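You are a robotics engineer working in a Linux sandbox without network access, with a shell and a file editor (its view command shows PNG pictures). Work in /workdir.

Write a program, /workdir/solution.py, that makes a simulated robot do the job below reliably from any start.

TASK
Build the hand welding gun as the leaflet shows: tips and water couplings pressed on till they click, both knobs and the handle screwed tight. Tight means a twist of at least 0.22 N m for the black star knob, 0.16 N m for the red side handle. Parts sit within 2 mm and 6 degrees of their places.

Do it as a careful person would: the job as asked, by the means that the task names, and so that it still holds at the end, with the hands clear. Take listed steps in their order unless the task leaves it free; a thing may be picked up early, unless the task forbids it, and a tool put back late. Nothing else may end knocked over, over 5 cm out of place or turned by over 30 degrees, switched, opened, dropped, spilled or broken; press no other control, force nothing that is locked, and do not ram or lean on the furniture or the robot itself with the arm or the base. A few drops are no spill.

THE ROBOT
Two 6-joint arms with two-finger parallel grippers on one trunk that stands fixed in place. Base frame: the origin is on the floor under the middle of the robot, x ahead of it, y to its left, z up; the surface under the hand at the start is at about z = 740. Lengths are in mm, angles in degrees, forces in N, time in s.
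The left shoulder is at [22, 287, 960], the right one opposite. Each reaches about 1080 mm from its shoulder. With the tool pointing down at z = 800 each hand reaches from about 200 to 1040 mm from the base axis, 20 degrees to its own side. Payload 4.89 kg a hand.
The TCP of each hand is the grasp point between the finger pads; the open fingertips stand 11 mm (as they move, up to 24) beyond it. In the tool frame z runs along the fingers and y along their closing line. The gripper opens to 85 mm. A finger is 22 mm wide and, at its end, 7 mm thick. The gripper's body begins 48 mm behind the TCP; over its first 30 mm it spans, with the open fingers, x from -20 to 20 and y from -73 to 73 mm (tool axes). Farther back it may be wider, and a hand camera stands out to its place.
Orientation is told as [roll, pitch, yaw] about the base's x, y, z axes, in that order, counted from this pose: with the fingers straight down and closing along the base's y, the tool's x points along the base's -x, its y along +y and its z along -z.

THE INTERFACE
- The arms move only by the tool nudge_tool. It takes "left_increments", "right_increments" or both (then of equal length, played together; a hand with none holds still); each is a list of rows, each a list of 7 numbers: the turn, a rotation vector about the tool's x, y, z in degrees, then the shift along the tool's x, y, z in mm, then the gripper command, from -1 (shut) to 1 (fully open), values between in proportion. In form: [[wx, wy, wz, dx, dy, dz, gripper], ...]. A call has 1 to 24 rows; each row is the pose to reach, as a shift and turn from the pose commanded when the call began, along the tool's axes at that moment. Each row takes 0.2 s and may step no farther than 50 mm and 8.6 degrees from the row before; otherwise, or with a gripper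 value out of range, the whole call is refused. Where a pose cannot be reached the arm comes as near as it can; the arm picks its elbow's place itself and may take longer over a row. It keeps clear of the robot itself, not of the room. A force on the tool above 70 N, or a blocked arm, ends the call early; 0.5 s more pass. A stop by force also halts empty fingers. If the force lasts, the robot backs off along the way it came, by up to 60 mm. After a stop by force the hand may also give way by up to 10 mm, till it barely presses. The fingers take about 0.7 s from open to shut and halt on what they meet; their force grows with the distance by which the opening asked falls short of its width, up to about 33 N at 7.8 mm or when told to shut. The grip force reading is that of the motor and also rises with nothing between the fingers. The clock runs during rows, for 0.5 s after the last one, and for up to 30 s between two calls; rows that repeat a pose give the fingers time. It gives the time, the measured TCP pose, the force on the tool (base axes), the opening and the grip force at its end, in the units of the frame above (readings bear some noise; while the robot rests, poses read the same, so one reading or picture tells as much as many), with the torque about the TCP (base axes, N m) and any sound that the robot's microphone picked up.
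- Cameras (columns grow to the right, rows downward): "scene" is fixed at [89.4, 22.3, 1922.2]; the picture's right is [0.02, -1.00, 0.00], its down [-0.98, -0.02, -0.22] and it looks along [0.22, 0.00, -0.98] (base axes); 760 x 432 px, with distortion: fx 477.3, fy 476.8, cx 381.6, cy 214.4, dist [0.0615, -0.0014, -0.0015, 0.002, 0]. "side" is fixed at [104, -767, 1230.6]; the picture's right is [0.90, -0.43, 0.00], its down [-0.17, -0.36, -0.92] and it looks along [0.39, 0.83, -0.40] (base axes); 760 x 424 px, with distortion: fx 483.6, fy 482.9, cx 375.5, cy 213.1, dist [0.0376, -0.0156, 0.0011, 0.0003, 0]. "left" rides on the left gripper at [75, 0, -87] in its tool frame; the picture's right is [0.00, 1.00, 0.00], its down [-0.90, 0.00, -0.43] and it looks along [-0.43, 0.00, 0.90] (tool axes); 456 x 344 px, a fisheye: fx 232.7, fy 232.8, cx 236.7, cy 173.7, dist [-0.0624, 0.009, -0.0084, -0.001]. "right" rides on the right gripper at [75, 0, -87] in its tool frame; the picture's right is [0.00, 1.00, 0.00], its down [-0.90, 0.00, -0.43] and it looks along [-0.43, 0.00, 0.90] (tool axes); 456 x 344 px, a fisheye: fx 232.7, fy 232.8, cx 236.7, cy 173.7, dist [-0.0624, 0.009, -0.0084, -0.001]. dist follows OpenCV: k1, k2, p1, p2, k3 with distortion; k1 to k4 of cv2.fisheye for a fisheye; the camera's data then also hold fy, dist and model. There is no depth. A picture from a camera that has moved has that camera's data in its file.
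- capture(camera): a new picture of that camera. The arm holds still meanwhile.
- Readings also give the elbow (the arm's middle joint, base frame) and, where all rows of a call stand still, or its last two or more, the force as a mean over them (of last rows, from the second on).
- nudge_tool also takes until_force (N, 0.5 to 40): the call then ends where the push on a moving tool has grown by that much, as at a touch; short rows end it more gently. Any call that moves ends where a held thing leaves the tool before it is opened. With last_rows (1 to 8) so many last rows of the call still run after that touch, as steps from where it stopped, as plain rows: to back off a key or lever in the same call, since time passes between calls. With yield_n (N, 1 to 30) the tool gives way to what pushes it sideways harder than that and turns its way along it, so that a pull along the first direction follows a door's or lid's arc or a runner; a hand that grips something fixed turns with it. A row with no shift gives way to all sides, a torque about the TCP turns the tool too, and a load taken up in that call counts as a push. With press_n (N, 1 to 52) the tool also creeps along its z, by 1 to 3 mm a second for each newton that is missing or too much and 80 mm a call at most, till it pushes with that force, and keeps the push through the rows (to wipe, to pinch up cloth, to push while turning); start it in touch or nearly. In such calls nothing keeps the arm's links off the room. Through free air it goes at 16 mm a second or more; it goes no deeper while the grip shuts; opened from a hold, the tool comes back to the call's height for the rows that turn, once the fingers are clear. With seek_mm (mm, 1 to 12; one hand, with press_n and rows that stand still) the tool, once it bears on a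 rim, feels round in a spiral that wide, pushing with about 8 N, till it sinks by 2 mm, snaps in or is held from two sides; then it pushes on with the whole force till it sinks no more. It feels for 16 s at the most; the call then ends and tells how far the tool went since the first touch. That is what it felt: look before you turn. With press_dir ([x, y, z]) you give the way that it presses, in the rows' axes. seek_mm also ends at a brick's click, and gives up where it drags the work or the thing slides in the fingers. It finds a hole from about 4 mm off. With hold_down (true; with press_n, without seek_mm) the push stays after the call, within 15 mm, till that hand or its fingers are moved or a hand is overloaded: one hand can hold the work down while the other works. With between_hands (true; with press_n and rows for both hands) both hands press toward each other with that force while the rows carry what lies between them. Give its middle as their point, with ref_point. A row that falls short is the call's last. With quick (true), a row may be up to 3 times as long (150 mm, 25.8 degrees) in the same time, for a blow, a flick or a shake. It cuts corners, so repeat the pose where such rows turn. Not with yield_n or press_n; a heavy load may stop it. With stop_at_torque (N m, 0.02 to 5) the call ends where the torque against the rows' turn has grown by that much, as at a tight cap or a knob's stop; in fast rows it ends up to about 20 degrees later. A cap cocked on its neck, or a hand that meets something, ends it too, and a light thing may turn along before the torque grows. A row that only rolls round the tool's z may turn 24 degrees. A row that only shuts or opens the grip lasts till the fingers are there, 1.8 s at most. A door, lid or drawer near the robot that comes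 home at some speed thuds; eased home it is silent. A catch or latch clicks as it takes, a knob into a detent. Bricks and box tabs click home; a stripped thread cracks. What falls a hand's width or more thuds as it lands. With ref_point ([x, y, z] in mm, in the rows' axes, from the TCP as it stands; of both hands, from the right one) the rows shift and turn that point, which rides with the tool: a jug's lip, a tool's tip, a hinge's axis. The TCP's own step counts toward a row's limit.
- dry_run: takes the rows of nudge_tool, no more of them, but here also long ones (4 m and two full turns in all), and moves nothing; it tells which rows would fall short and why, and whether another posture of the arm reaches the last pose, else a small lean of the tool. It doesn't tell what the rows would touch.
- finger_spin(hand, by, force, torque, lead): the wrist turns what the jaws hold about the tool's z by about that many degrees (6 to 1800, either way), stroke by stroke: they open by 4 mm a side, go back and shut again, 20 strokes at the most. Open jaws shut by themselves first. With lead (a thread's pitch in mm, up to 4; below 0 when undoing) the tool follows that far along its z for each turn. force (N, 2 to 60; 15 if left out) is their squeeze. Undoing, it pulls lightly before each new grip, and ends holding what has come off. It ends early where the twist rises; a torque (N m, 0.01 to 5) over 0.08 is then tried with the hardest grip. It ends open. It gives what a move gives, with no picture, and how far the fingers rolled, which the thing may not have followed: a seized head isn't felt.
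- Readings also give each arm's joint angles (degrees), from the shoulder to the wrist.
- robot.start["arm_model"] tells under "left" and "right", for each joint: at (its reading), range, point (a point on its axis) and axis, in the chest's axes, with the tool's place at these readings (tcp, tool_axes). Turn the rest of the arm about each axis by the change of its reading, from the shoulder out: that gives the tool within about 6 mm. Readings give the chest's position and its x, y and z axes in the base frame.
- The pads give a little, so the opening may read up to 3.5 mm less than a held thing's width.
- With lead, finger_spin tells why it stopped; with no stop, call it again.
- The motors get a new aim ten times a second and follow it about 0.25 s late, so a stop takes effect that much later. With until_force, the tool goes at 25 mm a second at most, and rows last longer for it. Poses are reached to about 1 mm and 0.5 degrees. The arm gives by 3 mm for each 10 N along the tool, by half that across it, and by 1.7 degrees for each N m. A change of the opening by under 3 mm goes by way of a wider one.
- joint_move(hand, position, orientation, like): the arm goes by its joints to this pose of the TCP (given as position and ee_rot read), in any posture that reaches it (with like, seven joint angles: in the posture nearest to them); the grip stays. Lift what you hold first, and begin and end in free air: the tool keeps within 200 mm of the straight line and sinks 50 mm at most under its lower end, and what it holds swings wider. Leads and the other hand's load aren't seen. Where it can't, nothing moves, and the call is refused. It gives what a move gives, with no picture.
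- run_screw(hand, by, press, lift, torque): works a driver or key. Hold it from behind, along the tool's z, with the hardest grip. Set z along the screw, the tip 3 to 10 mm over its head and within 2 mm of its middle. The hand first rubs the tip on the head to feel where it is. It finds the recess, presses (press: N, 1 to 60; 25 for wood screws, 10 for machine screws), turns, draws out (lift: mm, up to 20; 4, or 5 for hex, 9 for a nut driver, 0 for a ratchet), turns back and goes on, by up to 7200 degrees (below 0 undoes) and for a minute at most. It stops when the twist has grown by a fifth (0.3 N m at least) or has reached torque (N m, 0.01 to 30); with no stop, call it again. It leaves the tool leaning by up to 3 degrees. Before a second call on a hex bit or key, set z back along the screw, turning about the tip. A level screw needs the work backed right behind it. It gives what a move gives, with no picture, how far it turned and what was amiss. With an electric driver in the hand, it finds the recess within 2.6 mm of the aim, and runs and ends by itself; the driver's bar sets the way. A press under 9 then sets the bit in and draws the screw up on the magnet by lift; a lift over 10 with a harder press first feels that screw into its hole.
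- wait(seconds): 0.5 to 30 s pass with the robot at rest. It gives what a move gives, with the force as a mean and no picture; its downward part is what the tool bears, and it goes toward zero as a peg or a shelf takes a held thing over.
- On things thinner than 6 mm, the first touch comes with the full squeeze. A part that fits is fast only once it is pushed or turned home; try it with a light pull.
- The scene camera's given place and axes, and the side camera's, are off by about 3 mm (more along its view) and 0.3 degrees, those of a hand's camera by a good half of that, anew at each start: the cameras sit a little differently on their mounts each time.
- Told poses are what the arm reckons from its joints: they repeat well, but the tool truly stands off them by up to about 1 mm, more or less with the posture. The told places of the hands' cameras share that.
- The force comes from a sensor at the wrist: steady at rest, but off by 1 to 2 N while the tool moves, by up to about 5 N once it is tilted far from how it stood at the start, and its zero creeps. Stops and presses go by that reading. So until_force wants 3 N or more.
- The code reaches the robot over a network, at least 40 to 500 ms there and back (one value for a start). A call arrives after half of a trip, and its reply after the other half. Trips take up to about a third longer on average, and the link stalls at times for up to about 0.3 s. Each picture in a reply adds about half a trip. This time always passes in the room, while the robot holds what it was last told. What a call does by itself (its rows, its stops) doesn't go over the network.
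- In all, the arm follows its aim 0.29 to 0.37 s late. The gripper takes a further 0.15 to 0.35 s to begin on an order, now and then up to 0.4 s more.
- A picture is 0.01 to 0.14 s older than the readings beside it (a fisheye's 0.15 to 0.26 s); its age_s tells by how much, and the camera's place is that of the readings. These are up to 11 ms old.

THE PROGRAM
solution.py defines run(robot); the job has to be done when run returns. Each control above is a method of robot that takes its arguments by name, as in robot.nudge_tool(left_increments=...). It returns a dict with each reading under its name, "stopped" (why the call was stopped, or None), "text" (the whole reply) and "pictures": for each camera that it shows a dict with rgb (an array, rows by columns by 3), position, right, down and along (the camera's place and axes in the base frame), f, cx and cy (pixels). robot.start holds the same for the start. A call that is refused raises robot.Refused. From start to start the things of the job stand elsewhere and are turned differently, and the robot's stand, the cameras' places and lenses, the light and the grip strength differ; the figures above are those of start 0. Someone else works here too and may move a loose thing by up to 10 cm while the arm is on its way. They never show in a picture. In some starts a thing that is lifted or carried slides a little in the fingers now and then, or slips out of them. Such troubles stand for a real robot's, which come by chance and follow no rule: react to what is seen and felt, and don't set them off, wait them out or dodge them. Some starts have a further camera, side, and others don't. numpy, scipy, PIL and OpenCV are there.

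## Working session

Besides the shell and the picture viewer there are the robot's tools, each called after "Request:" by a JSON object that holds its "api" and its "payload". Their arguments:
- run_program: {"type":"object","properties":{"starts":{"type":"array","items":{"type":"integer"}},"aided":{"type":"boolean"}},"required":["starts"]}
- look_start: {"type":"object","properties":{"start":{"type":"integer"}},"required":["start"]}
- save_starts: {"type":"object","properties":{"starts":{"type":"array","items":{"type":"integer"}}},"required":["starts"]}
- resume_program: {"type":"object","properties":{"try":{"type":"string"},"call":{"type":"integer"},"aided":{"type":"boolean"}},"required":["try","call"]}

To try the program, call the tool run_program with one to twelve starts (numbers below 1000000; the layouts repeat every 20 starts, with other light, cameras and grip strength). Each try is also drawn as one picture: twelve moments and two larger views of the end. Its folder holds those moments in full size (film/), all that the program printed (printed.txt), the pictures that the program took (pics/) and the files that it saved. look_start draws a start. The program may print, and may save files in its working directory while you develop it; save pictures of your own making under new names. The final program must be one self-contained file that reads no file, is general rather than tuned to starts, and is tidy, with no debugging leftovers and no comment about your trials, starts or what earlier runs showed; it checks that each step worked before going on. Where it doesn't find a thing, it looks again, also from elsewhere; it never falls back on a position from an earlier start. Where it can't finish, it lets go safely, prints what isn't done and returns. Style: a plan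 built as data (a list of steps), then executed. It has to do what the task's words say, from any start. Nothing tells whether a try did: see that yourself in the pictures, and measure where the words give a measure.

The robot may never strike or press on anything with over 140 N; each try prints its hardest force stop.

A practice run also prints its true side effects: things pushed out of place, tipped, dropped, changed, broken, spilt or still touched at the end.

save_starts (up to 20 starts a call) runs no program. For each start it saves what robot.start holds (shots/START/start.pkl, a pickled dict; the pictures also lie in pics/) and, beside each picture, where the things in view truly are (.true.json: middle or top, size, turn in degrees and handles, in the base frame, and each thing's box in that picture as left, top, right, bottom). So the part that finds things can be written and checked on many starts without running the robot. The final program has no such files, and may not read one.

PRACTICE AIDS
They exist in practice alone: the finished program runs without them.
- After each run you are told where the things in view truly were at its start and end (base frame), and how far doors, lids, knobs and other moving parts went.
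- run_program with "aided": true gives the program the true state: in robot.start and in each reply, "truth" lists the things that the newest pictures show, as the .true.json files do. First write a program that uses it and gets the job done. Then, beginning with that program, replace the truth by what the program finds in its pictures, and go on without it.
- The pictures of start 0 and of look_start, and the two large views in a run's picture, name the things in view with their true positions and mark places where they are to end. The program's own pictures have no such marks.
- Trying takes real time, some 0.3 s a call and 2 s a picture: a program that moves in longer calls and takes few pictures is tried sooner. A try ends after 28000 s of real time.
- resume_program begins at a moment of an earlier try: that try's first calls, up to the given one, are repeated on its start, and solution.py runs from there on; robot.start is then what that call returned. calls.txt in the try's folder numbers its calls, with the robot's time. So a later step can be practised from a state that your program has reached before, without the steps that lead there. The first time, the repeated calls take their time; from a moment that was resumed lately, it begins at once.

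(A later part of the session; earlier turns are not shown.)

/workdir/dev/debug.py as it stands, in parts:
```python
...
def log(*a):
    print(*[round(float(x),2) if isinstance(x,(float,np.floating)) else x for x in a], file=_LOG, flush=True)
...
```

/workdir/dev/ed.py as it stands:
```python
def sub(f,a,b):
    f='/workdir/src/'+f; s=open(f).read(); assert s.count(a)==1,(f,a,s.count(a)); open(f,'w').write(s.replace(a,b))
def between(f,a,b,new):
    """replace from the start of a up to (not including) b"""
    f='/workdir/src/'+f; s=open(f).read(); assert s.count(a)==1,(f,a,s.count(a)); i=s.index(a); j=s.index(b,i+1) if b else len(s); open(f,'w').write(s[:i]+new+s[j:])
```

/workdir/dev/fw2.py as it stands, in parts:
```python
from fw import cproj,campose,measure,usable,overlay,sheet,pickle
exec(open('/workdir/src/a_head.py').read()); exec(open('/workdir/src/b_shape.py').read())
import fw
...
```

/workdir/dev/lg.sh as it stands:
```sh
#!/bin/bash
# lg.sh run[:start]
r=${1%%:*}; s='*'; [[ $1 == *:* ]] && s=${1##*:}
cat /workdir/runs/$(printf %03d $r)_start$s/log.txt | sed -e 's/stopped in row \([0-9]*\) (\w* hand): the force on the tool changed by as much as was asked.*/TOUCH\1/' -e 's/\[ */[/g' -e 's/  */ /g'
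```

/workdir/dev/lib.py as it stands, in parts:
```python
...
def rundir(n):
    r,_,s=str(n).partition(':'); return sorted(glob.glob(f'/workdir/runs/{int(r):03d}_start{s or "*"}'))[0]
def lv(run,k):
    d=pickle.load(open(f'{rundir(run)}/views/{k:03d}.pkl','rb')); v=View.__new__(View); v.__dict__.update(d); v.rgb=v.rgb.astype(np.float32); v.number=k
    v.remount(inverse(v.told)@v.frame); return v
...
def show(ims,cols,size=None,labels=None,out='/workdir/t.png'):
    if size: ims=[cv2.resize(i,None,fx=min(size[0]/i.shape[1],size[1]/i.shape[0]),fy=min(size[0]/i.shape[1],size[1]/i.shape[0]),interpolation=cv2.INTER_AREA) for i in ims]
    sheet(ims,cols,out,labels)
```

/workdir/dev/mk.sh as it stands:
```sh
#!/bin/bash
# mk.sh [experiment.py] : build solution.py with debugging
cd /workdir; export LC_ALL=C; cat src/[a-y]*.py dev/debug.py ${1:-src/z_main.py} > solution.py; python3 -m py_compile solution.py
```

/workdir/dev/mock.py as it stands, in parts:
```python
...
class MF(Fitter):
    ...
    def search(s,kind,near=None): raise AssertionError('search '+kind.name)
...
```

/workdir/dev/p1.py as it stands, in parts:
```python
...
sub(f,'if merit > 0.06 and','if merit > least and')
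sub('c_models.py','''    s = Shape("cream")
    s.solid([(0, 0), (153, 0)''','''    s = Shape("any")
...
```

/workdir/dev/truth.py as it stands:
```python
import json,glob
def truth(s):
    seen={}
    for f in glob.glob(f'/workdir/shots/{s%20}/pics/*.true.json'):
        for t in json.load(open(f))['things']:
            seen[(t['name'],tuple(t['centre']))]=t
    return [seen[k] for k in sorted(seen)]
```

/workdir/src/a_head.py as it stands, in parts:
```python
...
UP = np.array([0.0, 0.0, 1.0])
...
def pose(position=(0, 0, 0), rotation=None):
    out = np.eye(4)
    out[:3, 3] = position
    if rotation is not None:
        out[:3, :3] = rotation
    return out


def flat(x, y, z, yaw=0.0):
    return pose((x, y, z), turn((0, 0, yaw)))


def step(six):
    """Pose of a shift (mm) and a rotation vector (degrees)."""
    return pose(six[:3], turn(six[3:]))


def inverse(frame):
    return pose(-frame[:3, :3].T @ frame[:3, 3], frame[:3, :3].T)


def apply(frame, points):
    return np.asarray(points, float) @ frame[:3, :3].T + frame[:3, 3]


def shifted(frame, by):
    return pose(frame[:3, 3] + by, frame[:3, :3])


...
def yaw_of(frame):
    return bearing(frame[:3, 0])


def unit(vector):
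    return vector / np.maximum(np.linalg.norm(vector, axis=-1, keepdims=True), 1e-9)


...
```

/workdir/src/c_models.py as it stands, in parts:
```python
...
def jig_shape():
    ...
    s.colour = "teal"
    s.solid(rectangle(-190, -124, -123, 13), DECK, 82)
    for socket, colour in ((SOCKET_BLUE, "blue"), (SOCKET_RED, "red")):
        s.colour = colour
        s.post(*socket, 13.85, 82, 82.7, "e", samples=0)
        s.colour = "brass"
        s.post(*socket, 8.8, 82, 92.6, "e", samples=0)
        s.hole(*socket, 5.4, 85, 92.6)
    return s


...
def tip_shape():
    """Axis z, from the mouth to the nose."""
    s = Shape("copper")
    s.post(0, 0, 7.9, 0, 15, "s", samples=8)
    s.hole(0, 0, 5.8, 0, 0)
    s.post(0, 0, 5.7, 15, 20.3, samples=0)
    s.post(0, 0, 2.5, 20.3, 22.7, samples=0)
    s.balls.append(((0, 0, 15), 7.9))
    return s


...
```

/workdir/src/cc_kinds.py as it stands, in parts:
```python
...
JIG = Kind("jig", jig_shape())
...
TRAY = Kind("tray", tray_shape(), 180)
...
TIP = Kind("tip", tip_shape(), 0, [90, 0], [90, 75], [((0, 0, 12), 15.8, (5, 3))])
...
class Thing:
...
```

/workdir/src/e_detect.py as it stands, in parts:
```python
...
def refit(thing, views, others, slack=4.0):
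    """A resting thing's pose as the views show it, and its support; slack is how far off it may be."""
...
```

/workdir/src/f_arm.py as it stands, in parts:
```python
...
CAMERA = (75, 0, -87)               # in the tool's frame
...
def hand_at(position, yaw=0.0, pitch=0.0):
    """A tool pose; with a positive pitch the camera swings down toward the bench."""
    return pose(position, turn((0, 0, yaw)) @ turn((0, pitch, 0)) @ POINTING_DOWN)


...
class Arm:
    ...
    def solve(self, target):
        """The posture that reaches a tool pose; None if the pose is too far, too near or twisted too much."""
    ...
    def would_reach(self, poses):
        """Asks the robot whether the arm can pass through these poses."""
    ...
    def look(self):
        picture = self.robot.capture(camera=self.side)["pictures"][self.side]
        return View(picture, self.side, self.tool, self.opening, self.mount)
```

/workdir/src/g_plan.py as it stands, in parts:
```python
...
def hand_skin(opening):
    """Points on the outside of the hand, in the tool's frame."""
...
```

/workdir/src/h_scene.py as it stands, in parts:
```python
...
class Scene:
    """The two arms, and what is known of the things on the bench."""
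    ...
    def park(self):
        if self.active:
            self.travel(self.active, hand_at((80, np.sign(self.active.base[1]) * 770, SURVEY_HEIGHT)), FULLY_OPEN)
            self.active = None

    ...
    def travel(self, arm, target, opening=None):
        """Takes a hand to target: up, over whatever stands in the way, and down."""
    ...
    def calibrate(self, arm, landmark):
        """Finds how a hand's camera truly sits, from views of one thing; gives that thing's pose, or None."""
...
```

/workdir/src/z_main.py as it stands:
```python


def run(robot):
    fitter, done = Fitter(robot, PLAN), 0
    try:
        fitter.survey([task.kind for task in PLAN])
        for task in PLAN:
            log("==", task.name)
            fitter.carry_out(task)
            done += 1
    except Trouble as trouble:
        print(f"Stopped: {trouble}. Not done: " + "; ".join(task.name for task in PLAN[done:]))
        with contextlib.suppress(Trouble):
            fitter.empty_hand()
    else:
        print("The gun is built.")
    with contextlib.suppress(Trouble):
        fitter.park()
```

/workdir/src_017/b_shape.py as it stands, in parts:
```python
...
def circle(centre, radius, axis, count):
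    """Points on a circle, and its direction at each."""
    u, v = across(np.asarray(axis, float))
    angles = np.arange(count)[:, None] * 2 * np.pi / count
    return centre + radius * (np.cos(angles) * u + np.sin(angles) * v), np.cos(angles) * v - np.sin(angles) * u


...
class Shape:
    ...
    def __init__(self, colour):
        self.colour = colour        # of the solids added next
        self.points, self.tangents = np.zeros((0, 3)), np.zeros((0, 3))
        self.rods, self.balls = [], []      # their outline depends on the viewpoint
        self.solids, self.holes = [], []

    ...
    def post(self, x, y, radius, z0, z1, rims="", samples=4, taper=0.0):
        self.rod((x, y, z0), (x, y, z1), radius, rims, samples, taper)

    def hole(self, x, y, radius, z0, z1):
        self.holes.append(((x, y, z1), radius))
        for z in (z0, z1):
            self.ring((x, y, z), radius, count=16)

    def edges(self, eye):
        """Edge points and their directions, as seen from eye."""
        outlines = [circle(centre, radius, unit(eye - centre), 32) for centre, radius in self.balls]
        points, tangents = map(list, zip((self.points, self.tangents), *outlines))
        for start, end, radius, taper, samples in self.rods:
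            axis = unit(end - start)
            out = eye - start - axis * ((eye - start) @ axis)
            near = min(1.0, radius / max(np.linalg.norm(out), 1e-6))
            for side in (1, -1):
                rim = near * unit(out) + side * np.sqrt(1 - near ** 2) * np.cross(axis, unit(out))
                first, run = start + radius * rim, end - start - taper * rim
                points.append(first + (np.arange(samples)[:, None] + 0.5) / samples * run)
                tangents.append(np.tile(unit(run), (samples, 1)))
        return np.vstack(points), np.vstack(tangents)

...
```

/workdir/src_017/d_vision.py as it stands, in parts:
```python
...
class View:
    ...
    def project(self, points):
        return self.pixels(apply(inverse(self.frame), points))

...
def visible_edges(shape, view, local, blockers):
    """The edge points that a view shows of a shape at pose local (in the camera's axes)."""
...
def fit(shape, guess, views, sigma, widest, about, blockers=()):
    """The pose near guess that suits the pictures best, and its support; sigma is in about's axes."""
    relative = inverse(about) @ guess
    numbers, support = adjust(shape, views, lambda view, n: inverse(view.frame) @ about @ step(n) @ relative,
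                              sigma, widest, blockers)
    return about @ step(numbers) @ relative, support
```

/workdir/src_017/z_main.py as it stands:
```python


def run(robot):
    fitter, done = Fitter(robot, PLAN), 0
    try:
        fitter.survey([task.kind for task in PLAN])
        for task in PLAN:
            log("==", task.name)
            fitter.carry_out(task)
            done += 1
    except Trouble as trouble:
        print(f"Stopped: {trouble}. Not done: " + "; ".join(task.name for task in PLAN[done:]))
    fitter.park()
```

```bash
cd /workdir/dev; cat t32.py; cat t31.py; ./lg.sh 20:62 | sed -n '/== tip on the long/,/== side/p' | grep -v "^ #" | cut -c1-200 | head -60
```

```text
from t29 import *
for k,i,r in [(45,0,1),(45,11,1),(40,11,1),(40,14,1),(45,17,1),(45,16,0)]:
    f,t,task=setup((k,i,r,k+i)); p=f.planner(f.things(t)); w=p.way(t)
    H=holds_of(t.kind); b=least_costs(H,t.kind.alike(t.frame)[:6])
    print(k,t.kind.name,w and (w.arm.side,round(w.cost,1),lean_of(w.take.tool)),np.isfinite(b).sum(),[sum(bool(p.take(a,h,t)) for h,c in zip(H,b) if np.isfinite(c)) for a in f.arms],[s[:2].round() for s in f.free_spots(t)[:4]],t.frame[:3,3],apply(t.frame,t.kind.skin)[:,2].min())
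    if w:
        for l in t.kind.landings: print('   ',[round(cost_of(p.way(t,t.kind.poses_at(s,l),drop=DROP)),1) for s in f.free_spots(t)[:3]])
from t29 import *
ims=[];L=[]
for k,i,r in [(45,0,1),(40,5,1),(40,11,1),(45,11,1),(40,14,1),(45,17,1),(45,16,0)]:
    f,t,task=setup((k,i,r,k+i)); g=Ground(f.things(t)).grown[0]; h=Ground([t]).grown[0]
    x,y=(t.middle[:2]-Ground.ORIGIN).astype(int); sl=np.s_[x-120:x+120,y-120:y+120]
    im=np.dstack([np.clip((g[sl]>TABLE)*80+(g[sl]-TABLE)*2,0,255)]*3).astype(np.uint8); im[h[sl]>TABLE]=(255,60,60)
    ims.append(cv2.resize(im[::-1,::-1].copy(),None,fx=1.3,fy=1.3)); L.append(f'{k} {t.kind.name} {t.middle[:2].round()}')
show(ims,4,labels=L)
== tip on the long arm
way tip left 3.44 1.38 0.05 2.02 0.0 31.8
 view 108
close look tip [(array([-0.32, 0.2 , 0. ]), array([-1., -0., 0.]), -179.8188434376072, np.float32(0.2530555))]
 view 109
between [0.36 -0.11 0. ] 0.52
held tip [-0.0, 0.0, 1.0, -15.0342, 0.0, 1.0, 0.0, 0.0, -1.0, 0.0, -0.0, 21.1263]
 view 110
gauge [-0.03 0.11 0. 0. -0. -0.01] 0.84 [-0.38 0.13 0.62 -0. 0. -0.01] 0.85
 view 111
gauge [0.05 -0.12 0. 0. -0. 0.02] 0.65 [-0.25 -0.1 0.53 0. 0. 0.07] 0.69
jig [-0.63 -0.26 0. ] 0.58
landed [-8.43 -0.23 -0.24]
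sought [-2.53 -0.03 -0.04]
pressed 12 [-1.03 0.07 0.06] False
pressed 17 [1.47 -0.13 0.16] True
 view 112
placed [-0.17 -0.77 0. ] -0.78 0.58
== tip on the short arm
way tip left 3.02 1.0 0.01 2.0 0.0 31.8
 view 113
close look tip [(array([-0.71, -0.14, 0. ]), array([1. , 0.03, 0. ]), 1.5635189882876808, np.float32(0.20007001))]
 view 114
between [3.75 0.08 0. ] 0.57
held tip [-0.0, 0.0, -1.0, 12.4335, 0.0, 1.0, 0.0, 0.0, 1.0, 0.0, -0.0, 21.0775]
 view 115
gauge [2.15 -0.6 0. -0. -0. 0.19] 0.38 [0.74 -0. 4.78 -0. -0. -0.2 ] 0.54
 view 116
gauge [-0.05 -0.16 0. 0. 0. -0.1 ] 0.58 [0.48 -0.18 -0.81 -0. 0. -0.14] 0.6
jig [-0.59 -0.19 0. ] 0.68
landed [6.65 -0.1 1.09]
pressed 12 [5.65 0.1 0.59] False
pressed 17 [3.95 0.4 0.49] False
pressed 23 [-1.45 0.2 0.09] False
pressed 30 [-3.45 0.1 0.29] False
pressed 38 [-10.25 -0. 1.19] False
TROUBLE the tip does not snap in
 view 117
gauge [0.86 -0.41 0. 0. -0. 0.01] 0.08 [0.09 -0.13 -3.59 0. 0. 0.17] 0.1
 view 118
close look tip [(array([6.59, -4.92, 0. ]), array([0.72, -0.69, 0. ]), -43.78292167812474, np.float32(0.27547586))]
way tip left 2.08 0.0 0.0 2.08 0.0 31.8
 view 119
close look tip [(array([-0.34, 0.08, 0. ]), array([0.71, -0.71, 0. ]), -45.16566438211857, np.float32(0.28509298))]
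 view 120
between [0.24 -0.59 0. ] 0.53
held tip [-0.0, 0.0, -1.0, 11.7132, 0.0, 1.0, 0.0, 0.0, 1.0, 0.0, -0.0, 19.2205]
 view 121
gauge [0.43 0.75 0. 0. -0. -0.09] 0.69 [0.12 0.74 0.48 0. -0. -0.16] 0.7
 view 122
gauge [0.41 -0.51 0. 0. -0. 0.06] 0.57 [-0.09 -0.44 0.8 0. -0. 0.25] 0.58
jig [-0.25 -0.14 0. ] 0.69
landed [9.16 0.33 0.17]
sought [0.76 0.33 -0.03]
 view 123
placed [1.49 -0.42 0. ] 2.32 0.51
== side handle
```

```bash
cd /workdir/dev; cat > t33.py <<'E'
from lib import *
ims=[];L=[]
def crop(v,P,r=24,sc=6):
    c=v.project([P])[0]; s=v.focal[0]/np.linalg.norm(v.eye-P); h=r*s
    M=np.array([[150/h,0,150-c[0]*150/h],[0,150/h,150-c[1]*150/h]]); return cv2.warpAffine(v.rgb.astype(np.uint8),M,(300,300),flags=cv2.INTER_CUBIC)
if __name__=='__main__':
  for run,k in [('20:62',109),('20:62',110),('20:62',114),('20:62',115),('20:62',116),('20:62',117),('20:62',120),('20:62',121),('20:77',116),('20:77',117),('20:79',132),('20:73',112)]:
    v=lv(run,k); ims.append(crop(v,apply(v.tool,(0,0,21)))); L.append(f'{run} {k}')
  show(ims,4,labels=L)
E
python3 t33.py
```

```text
(no output)
```

View /workdir/t.png

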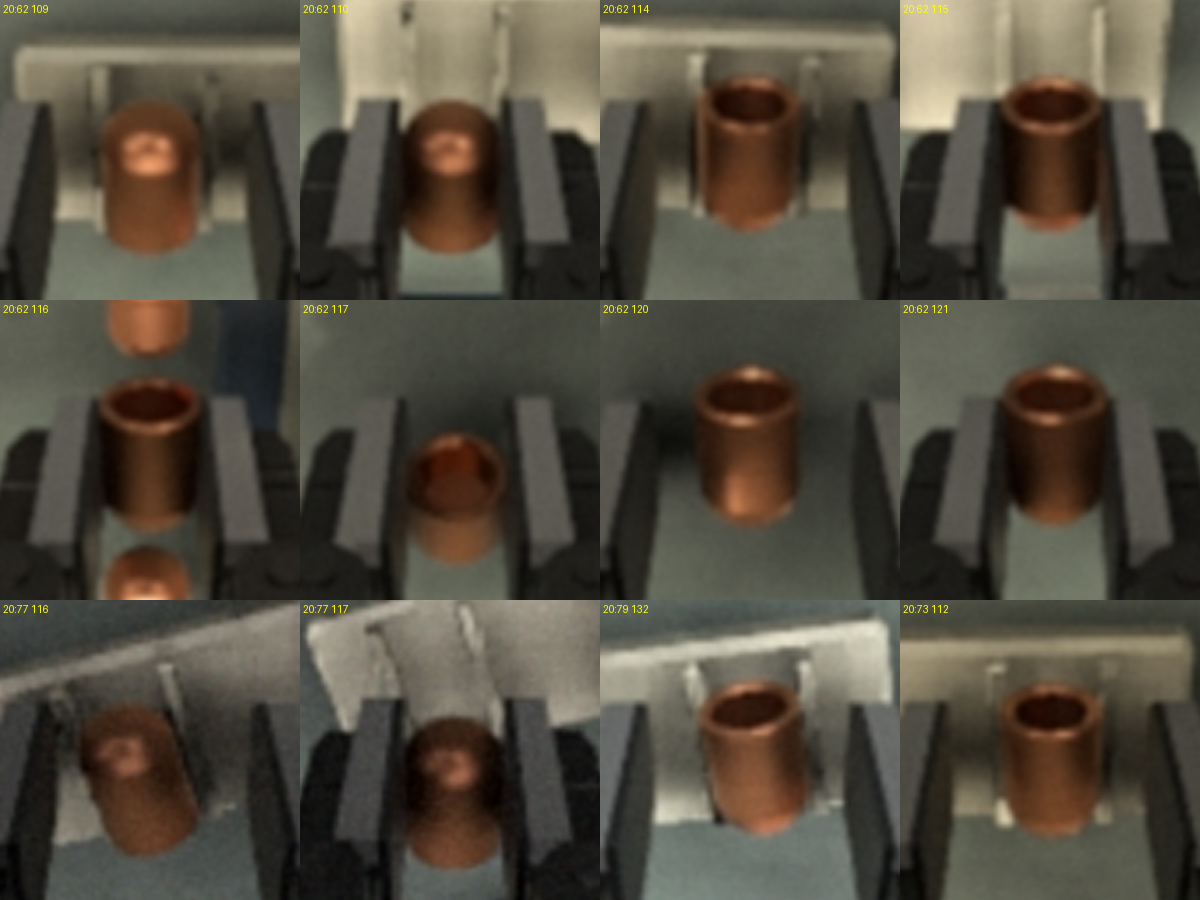

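```bash
cd /workdir/dev; python3 -c "
from truth import truth
for t in truth(0): print(t['name'],t['centre'],t.get('size'),t.get('yaw',t.get('turn')))
"; cat e8.py | head -20; cat surv.py
```

```text
air cylinder [461.0, 681.0, 759.0] [34.0, 152.0, 39.0] -79.0
black star knob [307.0, -220.0, 751.0] [35.0, 32.0, 22.0] -140.0
clevis pin [482.0, 31.0, 758.0] [18.0, 18.0, 36.0] -167.0
clevis pin [599.0, 198.0, 758.0] [18.0, 18.0, 36.0] -19.0
copper gun tip [285.0, 87.0, 756.0] [16.0, 16.0, 23.0] -90.0
copper gun tip [285.0, 131.0, 756.0] [16.0, 16.0, 23.0] -90.0
copper shunt [621.0, 543.0, 747.0] [60.0, 77.0, 14.0] -136.0
flanged bush [261.0, 3.0, 750.0] [30.0, 30.0, 21.0] -161.0
long copper arm [288.0, 561.0, 760.0] [224.0, 40.0, 42.0] -75.0
nylon spacer [275.0, 330.0, 753.0] [22.0, 22.0, 26.0] 104.0
nylon spacer [324.0, -66.0, 753.0] [22.0, 22.0, 26.0] 175.0
nylon spacer [382.0, -113.0, 753.0] [22.0, 22.0, 26.0] -148.0
short copper arm [435.0, 513.0, 748.0] [181.0, 16.0, 35.0] -99.0
steel collar [326.0, -276.0, 746.0] [20.0, 20.0, 12.0] 78.0
steel collar [453.0, -7.0, 746.0] [20.0, 20.0, 12.0] -77.0
yellow side plate [451.0, -250.0, 758.0] [106.0, 140.0, 37.0] 17.0
import re
def run(robot):
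    sc=Scene(robot); L,R=sc.arms
    def ask(arm,t):
        path=[arm.aim]
        for target in (shifted(t,70*UP),t): path+=arm.way_to(target,path[-1],stride=400,twist=90)
        try: txt=robot.dry_run(**arm._rows(path[1:]))['text']
        except robot.Refused as e: return 'REF',str(e)
        if 'would fall short' not in txt: return '.',''
        return ('A' if 'other arm' in txt else 'J' if 'at its end' in txt else 'S'),txt
    seen=set()
    def note(c,txt):
        k=re.sub(r'[-0-9.]+','#',txt)
        if txt and k not in seen: seen.add(k); print('   TEXT',txt[:400].replace('\n',' '))
    sc.active=R; sc.park()
    for park,yaw in (((200,720),0),((60,760),30),((-80,720),60),((330,900),0)):
        sc.travel(L,hand_at((*park,SURVEY_HEIGHT),yaw)); sc.active=None
        print('park',park,L.position,L.text.split('left_joint angles')[1][:60].replace('\n',' '))
        for x in (270,300,330):
            row=''
from lib import *
import re
SURV=['8:20','8:21']+[f'9:{s}' for s in (22,23,24,25,26,27,28,31,35,36,38,39)]+[f'17:{s}' for s in (40,41,44,45,46,47,48,49,50,55)]
def start_of(run): return int(rundir(run).split('start')[1])
def trueG(s):
    m=np.mean([t['centre'] for t in truth(s) if 'tip' in t['name']],0); return flat(m[0]+210.5,m[1]+61,740,-90)
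def survey_views(run):
    txt=open(rundir(run)+'/log.txt').read()
    n=len(re.findall(r'^  view',txt.split('\n==')[0],re.M))
    V=[lv(run,k) for k in range(n)]
    for v in V: v.remount(np.eye(4))
    return [v for v in V if v.tool[2,3]>1000],[v for v in V if v.tool[2,3]<=1000]
def calibrated(run):
    hi,lo=survey_views(run); G=trueG(start_of(run))
    for side in ('left','right'):
        vs=[v for v in lo if v.side==side]
        if len(vs)<3: continue
        n,sup=adjust(JIG.shape,vs,lambda v,n: inverse(v.told@step(n[:6]))@G@step(n[6:]),(2,2,2,.2,.2,.2,5,5,1,0,0,3),8)
        if sup>0.5:
          for v in hi+lo:
            if v.side==side: v.remount(step(n[:6]))
    return hi,lo
def benches(hi): return {side:bench_colour([v for v in hi if v.side==side]) for side in ('left','right')}
```

```bash
cd /workdir/dev; cat > e9.py <<'E'
def run(robot):
    sc=Scene(robot); L,R=sc.arms
    sc.active=R; sc.park()
    sc.jig=Thing(JIG,flat(495.5,170,740,-90))
    def aim(arm,p,yaw,pitch,d):
        t=hand_at((0,0,0),yaw,pitch); along=t[:3,:3]@np.array([-0.43,0,0.9]); cam=np.array(p)-d*along
        t[:3,3]=cam-t[:3,:3]@np.array(CAMERA); return t
    sc.calibrate(L,sc.jig)
    for p in ((285,87,756),(285,131,756)):
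        for yaw,pitch in ((0,-25),(90,-25),(-90,-25),(-90,0),(90,0),(0,15),(-150,10)):
            t=aim(L,p,yaw,pitch,150)
            if L.solve(t) and apply(t,hand_skin(85))[:,2].min()>772:
                with contextlib.suppress(Trouble):
                    if L.would_reach([t]): sc.travel(L,t,85); log('tipview',p,yaw,pitch); L.look()
    sc.calibrate(R,sc.jig)
    for p in ((307,-220,751),):
        for yaw,pitch in ((0,-25),(0,20),(0,35),(60,35),(120,35),(150,35),(-60,35),(-120,35),(180,35),(-90,40)):
            t=aim(R,p,yaw,pitch,165)
            t=shifted(t,max(0,770-apply(t,hand_skin(85))[:,2].min())*UP)
            if R.solve(t):
                with contextlib.suppress(Trouble):
                    if R.would_reach([t]): sc.travel(R,t,85); log('knobview',p,yaw,pitch); R.look()
E
./mk.sh dev/e9.py
```

```text
(no output)
```

Request:
{"api": "run_program", "payload": {"starts": [0]}}

```text
start 0: the program ran to its end; ended at 201 s after 99 calls; force stops 0; side effects: none; picture: runs/021_start0/film.png
truly, at the start (base frame, mm): flanged bush middle [261.0, 3.0, 750.0], turned -161.0 degrees; short copper arm middle [435.0, 513.0, 748.0], turned -99.0 degrees; long copper arm middle [288.0, 561.0, 760.0], turned -75.0 degrees; air cylinder middle [461.0, 681.0, 759.0], turned -79.0 degrees; clevis pin middle [482.0, 31.0, 758.0], turned -167.0 degrees; clevis pin middle [599.0, 198.0, 758.0], turned -19.0 degrees; copper shunt middle [621.0, 543.0, 747.0], turned -136.0 degrees; steel collar middle [326.0, -276.0, 746.0], turned 78.0 degrees; steel collar middle [453.0, -7.0, 746.0], turned -77.0 degrees; nylon spacer middle [275.0, 330.0, 753.0], turned 104.0 degrees; nylon spacer middle [382.0, -113.0, 753.0], turned -148.0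 degrees; nylon spacer middle [324.0, -66.0, 753.0], turned 175.0 degrees; yellow side plate middle [451.0, -250.0, 758.0], turned 17.0 degrees; copper gun tip middle [285.0, 131.0, 756.0], turned -90.0 degrees; copper gun tip middle [285.0, 87.0, 756.0], turned -90.0 degrees; black star knob middle [307.0, -220.0, 751.0], turned -140.0 degrees
truly, at the end (base frame, mm): flanged bush middle [261.0, 3.0, 750.0], turned -161.0 degrees; short copper arm middle [435.0, 513.0, 748.0], turned -99.0 degrees; long copper arm middle [288.0, 561.0, 760.0], turned -75.0 degrees; air cylinder middle [461.0, 681.0, 759.0], turned -79.0 degrees; clevis pin middle [482.0, 31.0, 758.0], turned -167.0 degrees; clevis pin middle [599.0, 198.0, 758.0], turned -19.0 degrees; copper shunt middle [621.0, 543.0, 747.0], turned -136.0 degrees; steel collar middle [326.0, -276.0, 746.0], turned 78.0 degrees; steel collar middle [453.0, -7.0, 746.0], turned -77.0 degrees; nylon spacer middle [275.0, 330.0, 753.0], turned 104.0 degrees; nylon spacer middle [382.0, -113.0, 753.0], turned -148.0 degrees; nylon spacer middle [324.0, -66.0, 753.0], turned 175.0 degrees; yellow side plate middle [451.0, -250.0, 758.0], turned 17.0 degrees; copper gun tip middle [285.0, 131.0, 756.0], turned -90.0 degrees; copper gun tip middle [285.0, 87.0, 756.0], turned -90.0 degrees; black star knob middle [307.0, -220.0, 751.0], turned -140.0 degrees
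```

```bash
cd /workdir/dev; grep -A2 "tipview\|knobview\|calibrated" ../runs/021_start0/log.txt | grep -v "^  #\|^--" | tr '\n' ' ' | sed 's/  */ /g'; cat > t34.py <<'E'
from t33 import *
import re
T=open(rundir(21)+'/log.txt').read()
TV=[(np.array(eval(m[0]),float),int(m[1])) for m in re.findall(r'tipview (\(.*?\)).*\n  view (\d+)',T)]
KV=[(np.array(eval(m[0]),float),int(m[1])) for m in re.findall(r'knobview (\(.*?\)).*\n  view (\d+)',T)]
def crop2(v,P,r,n=240,items=()):
    c=v.project([P])[0]; s=v.focal[0]/np.linalg.norm(v.eye-P); h=r*s; k=n/2/h
    M=np.array([[k,0,n/2-c[0]*k],[0,k,n/2-c[1]*k]]); im=cv2.warpAffine(v.rgb,M,(n,n),flags=cv2.INTER_CUBIC)
    im=np.clip(255*(np.clip(im,0,255)/255)**0.7,0,255).astype(np.uint8)
    for shape,F in items:
        _,px,_=visible_edges(shape,v,inverse(v.frame)@F,())
        for p in px: cv2.circle(im,tuple(np.round((M[:,:2]@p+M[:,2])*8).astype(int)),7,(0,255,0),-1,cv2.LINE_AA,3)
    return im
if __name__=='__main__':
  show([crop2(lv(21,k),p,20) for p,k in TV[:10]]+[crop2(lv(21,k),p,26) for p,k in KV],5,labels=[k for p,k in TV[:10]+KV])
E
python3 t34.py
```

```text
calibrated left jig [ 0.14 1.64 -1.61 0.21 0.26 -0.1 -0.1 0.44 -0.23 0. 0. 0.04] 0.8 tipview (285, 87, 756) 0 -25 view 6 tipview (285, 87, 756) 90 -25 view 7 tipview (285, 87, 756) -90 -25 view 8 tipview (285, 87, 756) -90 0 view 9 tipview (285, 87, 756) 90 0 view 10 tipview (285, 87, 756) 0 15 view 11 tipview (285, 87, 756) -150 10 view 12 tipview (285, 131, 756) 0 -25 view 13 tipview (285, 131, 756) 90 -25 view 14 tipview (285, 131, 756) -90 0 view 15 tipview (285, 131, 756) 90 0 view 16 tipview (285, 131, 756) 0 15 view 17 tipview (285, 131, 756) -150 10 view 18 calibrated right jig [ 0.5 -0.08 -3.12 0.13 0.07 -0.16 -0. -0.95 0.73 0. 0. -0.02] 0.81 knobview (307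, -220, 751) 0 20 view 25 knobview (307, -220, 751) 0 35 view 26 knobview (307, -220, 751) 60 35 view 27 knobview (307, -220, 751) 120 35 view 28 knobview (307, -220, 751) 150 35 view 29 knobview (307, -220, 751) -60 35 view 30 
```

View /workdir/t.png

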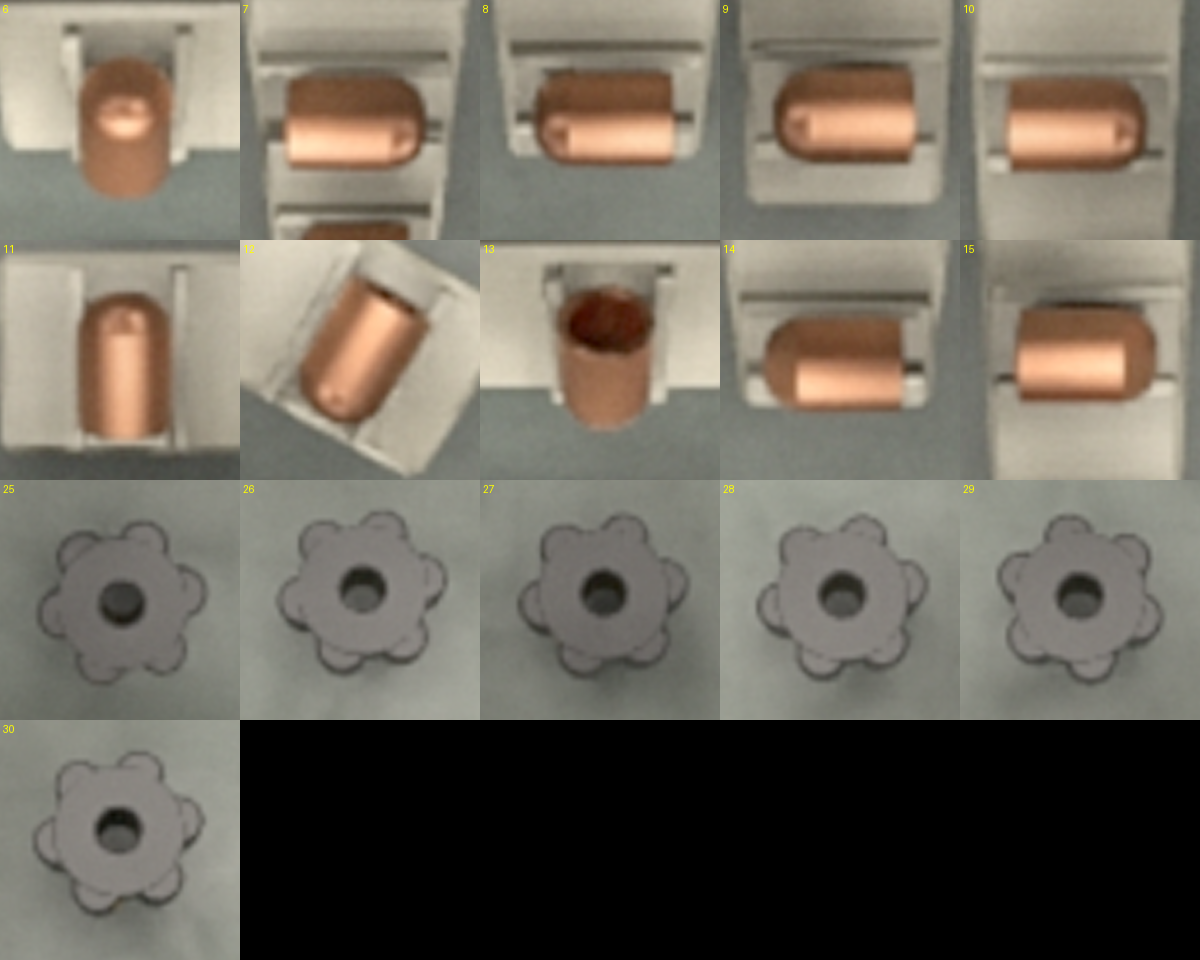

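```bash
cd /workdir; cp -r src src_020; cd dev; python3 - <<'E'
from ed import *
sub('b_shape.py',"self.rods, self.balls = [], []      # their outline depends on the viewpoint","self.rods, self.domes = [], []      # their outline depends on the viewpoint")
sub('b_shape.py','''        outlines = [circle(centre, radius, unit(eye - centre), 32) for centre, radius in self.balls]
        points, tangents = map(list, zip((self.points, self.tangents), *outlines))
''','''        points, tangents = [self.points], [self.tangents]
        for centre, radii in self.domes:
            rim, along = circle(0, 1, unit((eye - centre) / radii), 32)
            points.append((centre + rim * radii)[rim[:, 2] > 0])
            tangents.append(unit(along * radii)[rim[:, 2] > 0])
''')
sub('b_shape.py','''    def hole(self''','''    def dome(self, radius, z0, z1):
        self.domes.append((z0 * UP, np.array([radius, radius, z1 - z0])))
        self.post(0, 0, 0.72 * radius, z0, z0 + 0.69 * (z1 - z0), samples=0)
        self.post(0, 0, 0.3 * radius, z0, z1, samples=0)

    def hole(self''')
between('c_models.py','    s.post(0, 0, 7.9, 0, 15, "s", samples=8)','    return s','''    s.post(0, 0, 7.9, 0, 17.7, "s", samples=8)
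    s.hole(0, 0, 6.2, 0, 0)
    s.dome(7.9, 17.7, 22.9)
''')
E
cat > t35.py <<'E'
from t34 import *
ims=[]
for p0,yaw in (((285,87,756),180),((285,131,756),0)):
    V=[lv(21,k) for p,k in TV if p[1]==p0[1]]
    best=max((fit(TIP.shape,flat(*p0,y)@step((-11.4,0,0,0,90,0)),V,(2,2,2,0,3,5),5,pose(p0)) for y in (0,180)),key=lambda r:r[1])
    F=best[0]; print('multi',apply(F,TIP.middle),F[:3,2],best[1])
    for v in V:
        out=[]
        for dx in (-3,0,3):
            G,s=refit(Thing(TIP,shifted(F,(dx,0,0))),[v],[],3); out.append(f'{(G[:3,3]-F[:3,3])[:2].round(1)} {yaw_of(G@inverse(F)):.0f} {s:.2f}')
        print(v.number,*out,sep=' | '); ims.append(crop2(v,apply(F,TIP.middle),20,items=[(TIP.shape,F)]))
    tray=max((fit(TRAY.shape,flat(285,109,740,y),V,(2,2,1,0,0,3),5,pose((285,109,745))) for y in (0,)),key=lambda r:r[1]); print('tray',tray[0][:3,3],yaw_of(tray[0]),tray[1])
show(ims[:10],5)
E
python3 t35.py
```

```text
multi [285.47  87.7  756.09] [-1.   -0.01 -0.04] 0.7212337880611346
6 | [-0.5 -0. ] -1 0.63 | [-0.3 -0. ] -1 0.64 | [ 0. -0.] -1 0.64
7 | [ 0.1 -3.6] -3 0.65 | [ 0.1 -3.6] -3 0.65 | [ 4.9 -3.1] -2 0.43
8 | [-0.  1.] 3 0.77 | [-0.  1.] 3 0.76 | [4.3 3.5] -4 0.53
9 | [0.2 0.2] 1 0.79 | [0.2 0.2] 1 0.79 | [0.2 0.2] 1 0.79
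10 | [-0.2 -0.5] -2 0.77 | [-0.2 -0.5] -2 0.76 | [ 5.4 -0.2] 1 0.66
11 | [ 0. -0.] 0 0.69 | [0. 0.] 0 0.69 | [0.1 0.1] 1 0.69
12 | [-0.1  0.1] 0 0.74 | [-0.1  0.1] 0 0.74 | [-0.1  0.1] 0 0.74
tray [285.79 110.14 739.61] -0.015090125566321179 0.7688984135457365
multi [286.32 131.74 755.94] [ 1.    0.   -0.02] 0.6401257136078536
13 | [0.5 0. ] 0 0.60 | [0.6 0. ] 0 0.60 | [ 0.6 -0. ] 0 0.62
14 | [-4.  -3.3] 0 0.52 | [-0.3 -3.7] 4 0.62 | [-0.2 -3.7] 4 0.62
15 | [-0.   0.6] -2 0.71 | [0.  0.5] -1 0.69 | [0.  0.5] -1 0.70
16 | [-4.  -0.6] 0 0.56 | [-0.6 -0.9] 3 0.67 | [-0.6 -0.9] 3 0.67
17 | [ 0.1 -0. ] 1 0.77 | [ 0.1 -0. ] 1 0.77 | [ 0.1 -0. ] 1 0.77
18 | [ 0.2 -0.1] -0 0.70 | [0.3 0. ] -1 0.67 | [0.3 0. ] -1 0.67
tray [285.83 110.32 739.68] 0.059230034849478384 0.7522182475298225
```

View /workdir/t.png

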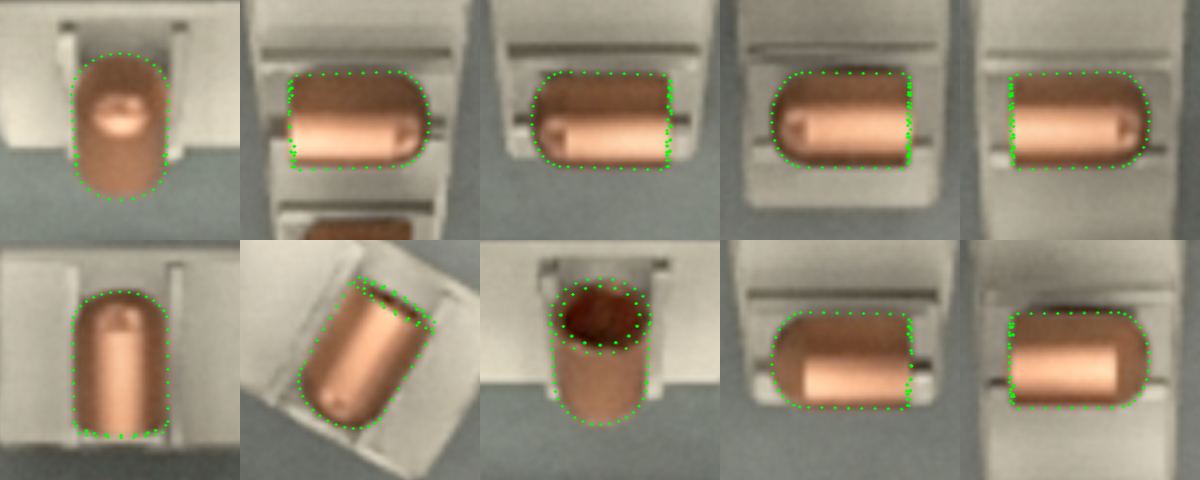

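```bash
cd /workdir/runs; python3 - <<'E'
import glob,re
import numpy as np
def nums(s): return [float(x) for x in re.findall(r'-?\d+\.?\d*(?:e-?\d+)?',s)]
rows=[]
for f in sorted(glob.glob('020_start*/log.txt')+glob.glob('017_start*/log.txt')):
    task='';out=None
    for l in open(f):
        if l.startswith('=='): task=l[3:].strip()
        if l.startswith('  #'):
            g=float(re.search(r' g=([-\d.]+)',l).group(1)); F=nums(re.search(r'F=\[(.*?)\]',l).group(1)); snap='snap' in l.split('g=')[1]
        if not(task.startswith('tip') or 'coupling' in task): continue
        k=0 if task.startswith('tip') else 2; s=-1 if 'short' in task or k==2 else 1
        if l.startswith('landed'): out=[f[:11].replace('start',''),task[:3]+task[11:13]]; rows.append((k,g,out))
        if l.startswith(('landed','sought','pressed')):
            n=nums(l.split('[')[1]); out.append(f"{l[0].upper()}{l[8:10] if l[0]=='p' else ''}:{s*n[k]:.1f}/{abs(F[k]):.0f}N{'!' if snap else ''}")
for k,g,o in sorted(rows,key=lambda r:r[:2]):
    if k==0 or g<22: print(g,*o)
E
```

```text
19.6 020_79 tipsh L:-4.9/0N P12:-0.6/9N P17:1.4/10N P23:5.4/10N P30:10.5/16N P38:10.9/36N
19.6 020_79 tipsh L:-5.8/4N P12:-1.3/8N!
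20.0 020_79 tiplo L:-4.7/3N P12:-0.9/9N P17:1.9/11N!
20.4 020_78 tiplo L:-5.5/4N P12:-1.5/9N P17:0.6/10N!
20.9 020_78 tipsh L:-9.9/0N S:-2.1/1N P12:-0.2/12N!
23.8 017_48 tipsh L:-10.7/0N S:-9.8/8N P12:-9.6/11N P17:-8.5/12N P23:-8.1/22N P30:-7.7/28N P38:-7.4/36N
24.1 020_62 tiplo L:-8.4/1N S:-2.5/1N P12:-1.0/9N P17:1.5/9N!
24.2 017_48 tiplo L:-5.7/3N P12:-2.0/8N!
24.7 020_77 tiplo L:-10.4/1N S:-4.5/2N P12:-4.3/12N P17:-4.0/15N P23:-3.1/19N P30:1.3/17N P38:7.6/17N
24.8 020_77 tiplo L:-4.4/2N P12:-1.2/9N P17:0.9/9N!
24.9 020_62 tipsh L:-6.7/0N P12:-5.7/13N P17:-4.0/13N P23:1.4/8N P30:3.5/23N P38:10.2/18N
25.0 020_62 tipsh L:-9.2/1N S:-0.8/0N!
25.2 020_77 tipsh L:-5.7/4N P12:-1.1/7N!
27.8 020_76 tipsh L:-4.8/4N P12:-0.1/8N!
28.4 020_76 tiplo L:-4.6/3N P12:-1.4/8N P17:0.6/12N!
29.6 020_63 tiplo L:-8.3/0N S:0.5/1N!
29.9 020_63 tipsh L:-8.6/0N S:-1.0/0N P12:0.9/12N!
32.4 020_71 tiplo L:-8.4/1N S:-0.1/1N!
32.8 020_71 tipsh L:-6.3/4N P12:-2.6/8N!
36.4 020_72 tiplo L:-8.3/1N S:-0.2/2N!
36.6 020_72 tipsh L:-8.5/1N S:-3.6/0N P12:0.4/8N!
37.1 020_73 tiplo L:-8.9/0N S:-0.3/1N!
37.4 020_73 tipsh L:-0.8/4N P12:3.9/8N!
39.0 017_50 tipsh L:-11.5/1N S:-11.0/8N P12:-10.9/13N P17:-10.8/15N P23:-9.6/22N P30:-8.4/26N P38:-8.0/36N
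39.2 017_50 tiplo L:-7.8/1N P12:-3.7/8N P17:-0.7/9N P23:1.3/17N!
39.4 020_74 tipsh L:-4.8/3N P12:-0.7/9N!
39.6 020_67 tiplo L:-8.1/0N S:-1.6/0N P12:1.6/10N!
39.9 020_74 tiplo L:-11.3/0N S:-2.7/0N!
40.1 020_67 tipsh L:-4.4/4N P12:-0.2/8N!
43.8 017_45 tiplo L:-8.2/0N S:-0.6/0N!
44.3 017_45 tipsh L:-7.4/2N P12:-3.7/8N P17:-0.6/8N P23:1.3/16N!
19.9 020_79 redg L:-4.1/5N P12:0.1/10N!
20.4 020_79 blung L:-6.1/4N P12:-1.2/8N!
20.7 020_78 blung L:-5.8/3N P12:-2.0/8N P17:0.2/12N!
21.1 020_78 redg L:-9.4/0N S:-1.3/2N P12:-0.1/8N!
```

```bash
cd /workdir/runs; python3 - <<'E'
import glob,re
import numpy as np
def nums(s): return [float(x) for x in re.findall(r'-?\d+\.?\d*(?:e-?\d+)?',s)]
for f in sorted(glob.glob('020_start*/log.txt')):
    task='';out=[f[9:11]]
    for l in open(f):
        if l.startswith('=='):
            task=l[3:].strip()
            if task.startswith(('bush','long','short','air','tip')): out.append('|'+task[:2])
        if not task.startswith(('bush','long','short','air','tip')): continue
        if l.startswith('placed'): n=nums(l); out.append(f'{n[0]:.1f},{n[1]:.1f}'+(f',{n[3]:.1f}°' if task[0] in 'lsa' else ''))
        if l.startswith('sought') and task[0]!='t': out.append('S')
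    print(*out)
E
cd ../dev; ./lg.sh 20:71 | sed -n '/== short arm/,/== air/p' | tail -32 | cut -c1-170
```

```text
62 |bu 0.2,-0.2 |lo 0.2,-0.7,-0.1° |sh S -0.4,-0.0,0.0° |ai 0.0,0.3,0.4° |ti -0.2,-0.8 |ti 1.5,-0.4
63 |bu 0.3,-0.2 |lo 0.4,-0.4,-0.1° |sh S S S S S S 0.1,0.6,-0.3° |ai 0.2,-0.3,-0.2° |ti -1.0,0.2 |ti 0.1,0.5
64 |bu -0.1,0.1 |lo 1.0,-0.0,-0.1° |sh S 0.4,0.0,0.5° |ai 0.4,0.5,-0.3°
67 |bu 0.2,-0.1 |lo S -0.4,-0.5,0.7° |sh S -0.7,0.5,-0.8° |ai 0.8,0.1,-0.4° |ti 1.2,-0.1 |ti 0.9,0.5
71 |bu S -0.3,0.1 |lo 0.1,0.3,-0.2° |sh S S S 0.5,0.3,0.5° |ai 0.5,0.5,-0.3° |ti -0.9,0.3 |ti 2.0,0.3
72 |bu 0.0,-0.3 |lo S -0.5,-0.7,1.0° |sh 0.3,0.5,-0.1° |ai 0.6,0.0,-0.2° |ti -0.7,0.1 |ti 0.2,0.0
73 |bu -0.2,-0.1 |lo -0.3,-0.7,-0.1° |sh -0.1,-0.4,0.1° |ai 1.1,0.7,-0.3° |ti -0.6,-0.3 |ti 0.8,0.2
74 |bu 0.4,-0.1 |lo S 0.1,-0.9,1.0° |sh 0.3,0.2,-0.3° |ai 1.1,0.1,0.4° |ti 0.1,-0.2 |ti 0.3,-0.1
76 |bu 0.3,-0.1 |lo -0.8,0.6,0.3° |sh 0.1,0.7,-0.2° |ai -0.4,0.4,0.3° |ti 1.0,0.2 |ti 1.0,0.1
77 |bu 0.1,0.1 |lo 0.4,-0.3,0.1° |sh S -0.3,0.1,-0.0° |ai 1.2,0.4,-0.1° |ti 0.5,0.1 |ti 0.4,-0.3
78 |bu 0.3,0.3 |lo 0.1,-0.1,-0.0° |sh S 0.6,0.3,0.2° |ai 0.6,-0.5,-0.7° |ti -0.1,0.5 |ti 1.8,0.4
79 |bu -0.1,0.5 |lo 0.1,0.5,0.2° |sh S S S S -0.1,-0.4,0.3° |ai -1.0,0.1,-0.0° |ti -0.2,0.7 |ti 0.6,0.7
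 view 41
between [-0.41 0.1 0. ] 0.68
 #121 t=271.6 l p=[470.6 549.8 767.4] r=[-0.1, 0.1, 108.7] F=[-0.4 0.1 0.1] T=[-0.16 0.01 -0.07] w=18.0 g=32.7
held short arm [1.0, -0.0, 0.0, -24.8007, -0.0, -1.0, 0.0, 0.0, 0.0, 0.0, -1.0, 27.3563]
 #122 t=273.4 l p=[470.6 549.2 792.3] r=[-0.1, 0.0, 108.7] F=[-0.9 -0.4 -3.4] T=[0.07 -0.1 0. ] w=18.0 g=33.0
 view 42
gauge [0.26 -0.03 0. -0. -0. 0.09] 0.65 [0.4 -0.02 -0.36 0. -0.48 0.08] 0.67
 #124 t=278.2 l p=[436.6 179.8 877. ] r=[0.3, 0.0, 90.1] F=[0.3 -0.3 -3.9] T=[0.05 0.06 0. ] w=18.0 g=32.9
 view 43
gauge [-0.22 0.26 -0. 0. -0. -0.13] 0.74 [0.36 0.25 -0.7 0. -0.21 -0.15] 0.75
jig [0.12 -0.02 0. ] 0.74
 #126 t=279.7 l p=[436.6 180.9 875.6] r=[0.3, 0.0, 90.1] F=[0.4 -0.4 -3.3] T=[0.06 0.07 0.02] w=18.0 g=32.4
 #127 t=281.0 l p=[436.1 180.4 869.6] r=[0.3, -0.1, 90.2] F=[-2.7 -1.1 -3.9] T=[0.08 0.08 0.06] w=18.0 g=32.3 TOUCH4
landed [0.27 -0.05 61.43]
 #128 t=287.9 l p=[434.6 180.1 822.4] r=[-2.1, -0.5, 89.9] F=[-0.3 -1.1 -2.2] T=[0.16 0.1 -0.02] w=18.0 g=32.8 the left tool went since the first touch: [-1.6, -0.4, -47.
sought [-1.23 -0.35 14.23]
 #129 t=304.6 l p=[435. 180.8 817.7] r=[-1.1, -1.3, 90.4] F=[0.1 0.4 -1.8] T=[0.03 -0.15 0. ] w=18.0 g=32.6 the left tool went since the first touch: [0.4, 0.7, -4.7] sto
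sought [-0.83 0.35 9.53]
 #130 t=307.1 l p=[435.9 180.5 876.5] r=[0.1, 0.1, 89.7] F=[-0.7 0.1 -3.8] T=[0.01 -0.08 0.01] w=18.0 g=33.3
 view 44
gauge [-0.22 -0.08 0. -0. 0. -0.19] 0.74 [-0.32 -0.09 -0.3 0. -1.22 -0.27] 0.77
jig [0.29 -0.13 0. ] 0.76
 #132 t=308.6 l p=[435.9 180.6 876.2] r=[0.1, 0.0, 90.3] F=[-0.6 -0.8 -4.1] T=[0.13 -0.06 0.01] w=18.0 g=32.8
 #133 t=311.4 l p=[435.7 181. 837.3] r=[0.2, 0.0, 90.3] F=[-1. -0.5 -3.6] T=[0.1 -0.12 0. ] w=18.0 g=33.1 TOUCH11
landed [-0.21 0.45 29.13]
 #134 t=332.6 l p=[436. 180.5 808.4] r=[0.5, -0.6, 91.0] F=[-7.6 14.6 6.8] T=[0.47 -0.07 -0.13] w=18.0 g=33.1 the left tool went since the first touch: [0.6, -0.5, -1.6]
sought [0.09 -0.05 0.23]
 #135 t=334.4 l p=[435.9 180.6 808.3] r=[0.4, -0.6, 90.9] F=[-1.3 -0.5 0.6] T=[0.07 -0.17 0.01] w=33.6 g=0.1
 #136 t=336.2 l p=[437.5 176.5 861.5] r=[0.4, 0.2, 91.0] F=[-0.8 -0.4 -0.2] T=[0.06 -0.12 0. ] w=33.6 g=0.0
 view 45
placed [0.53 0.26 0. ] 0.5 0.69
== air cylinder between post and long arm
```

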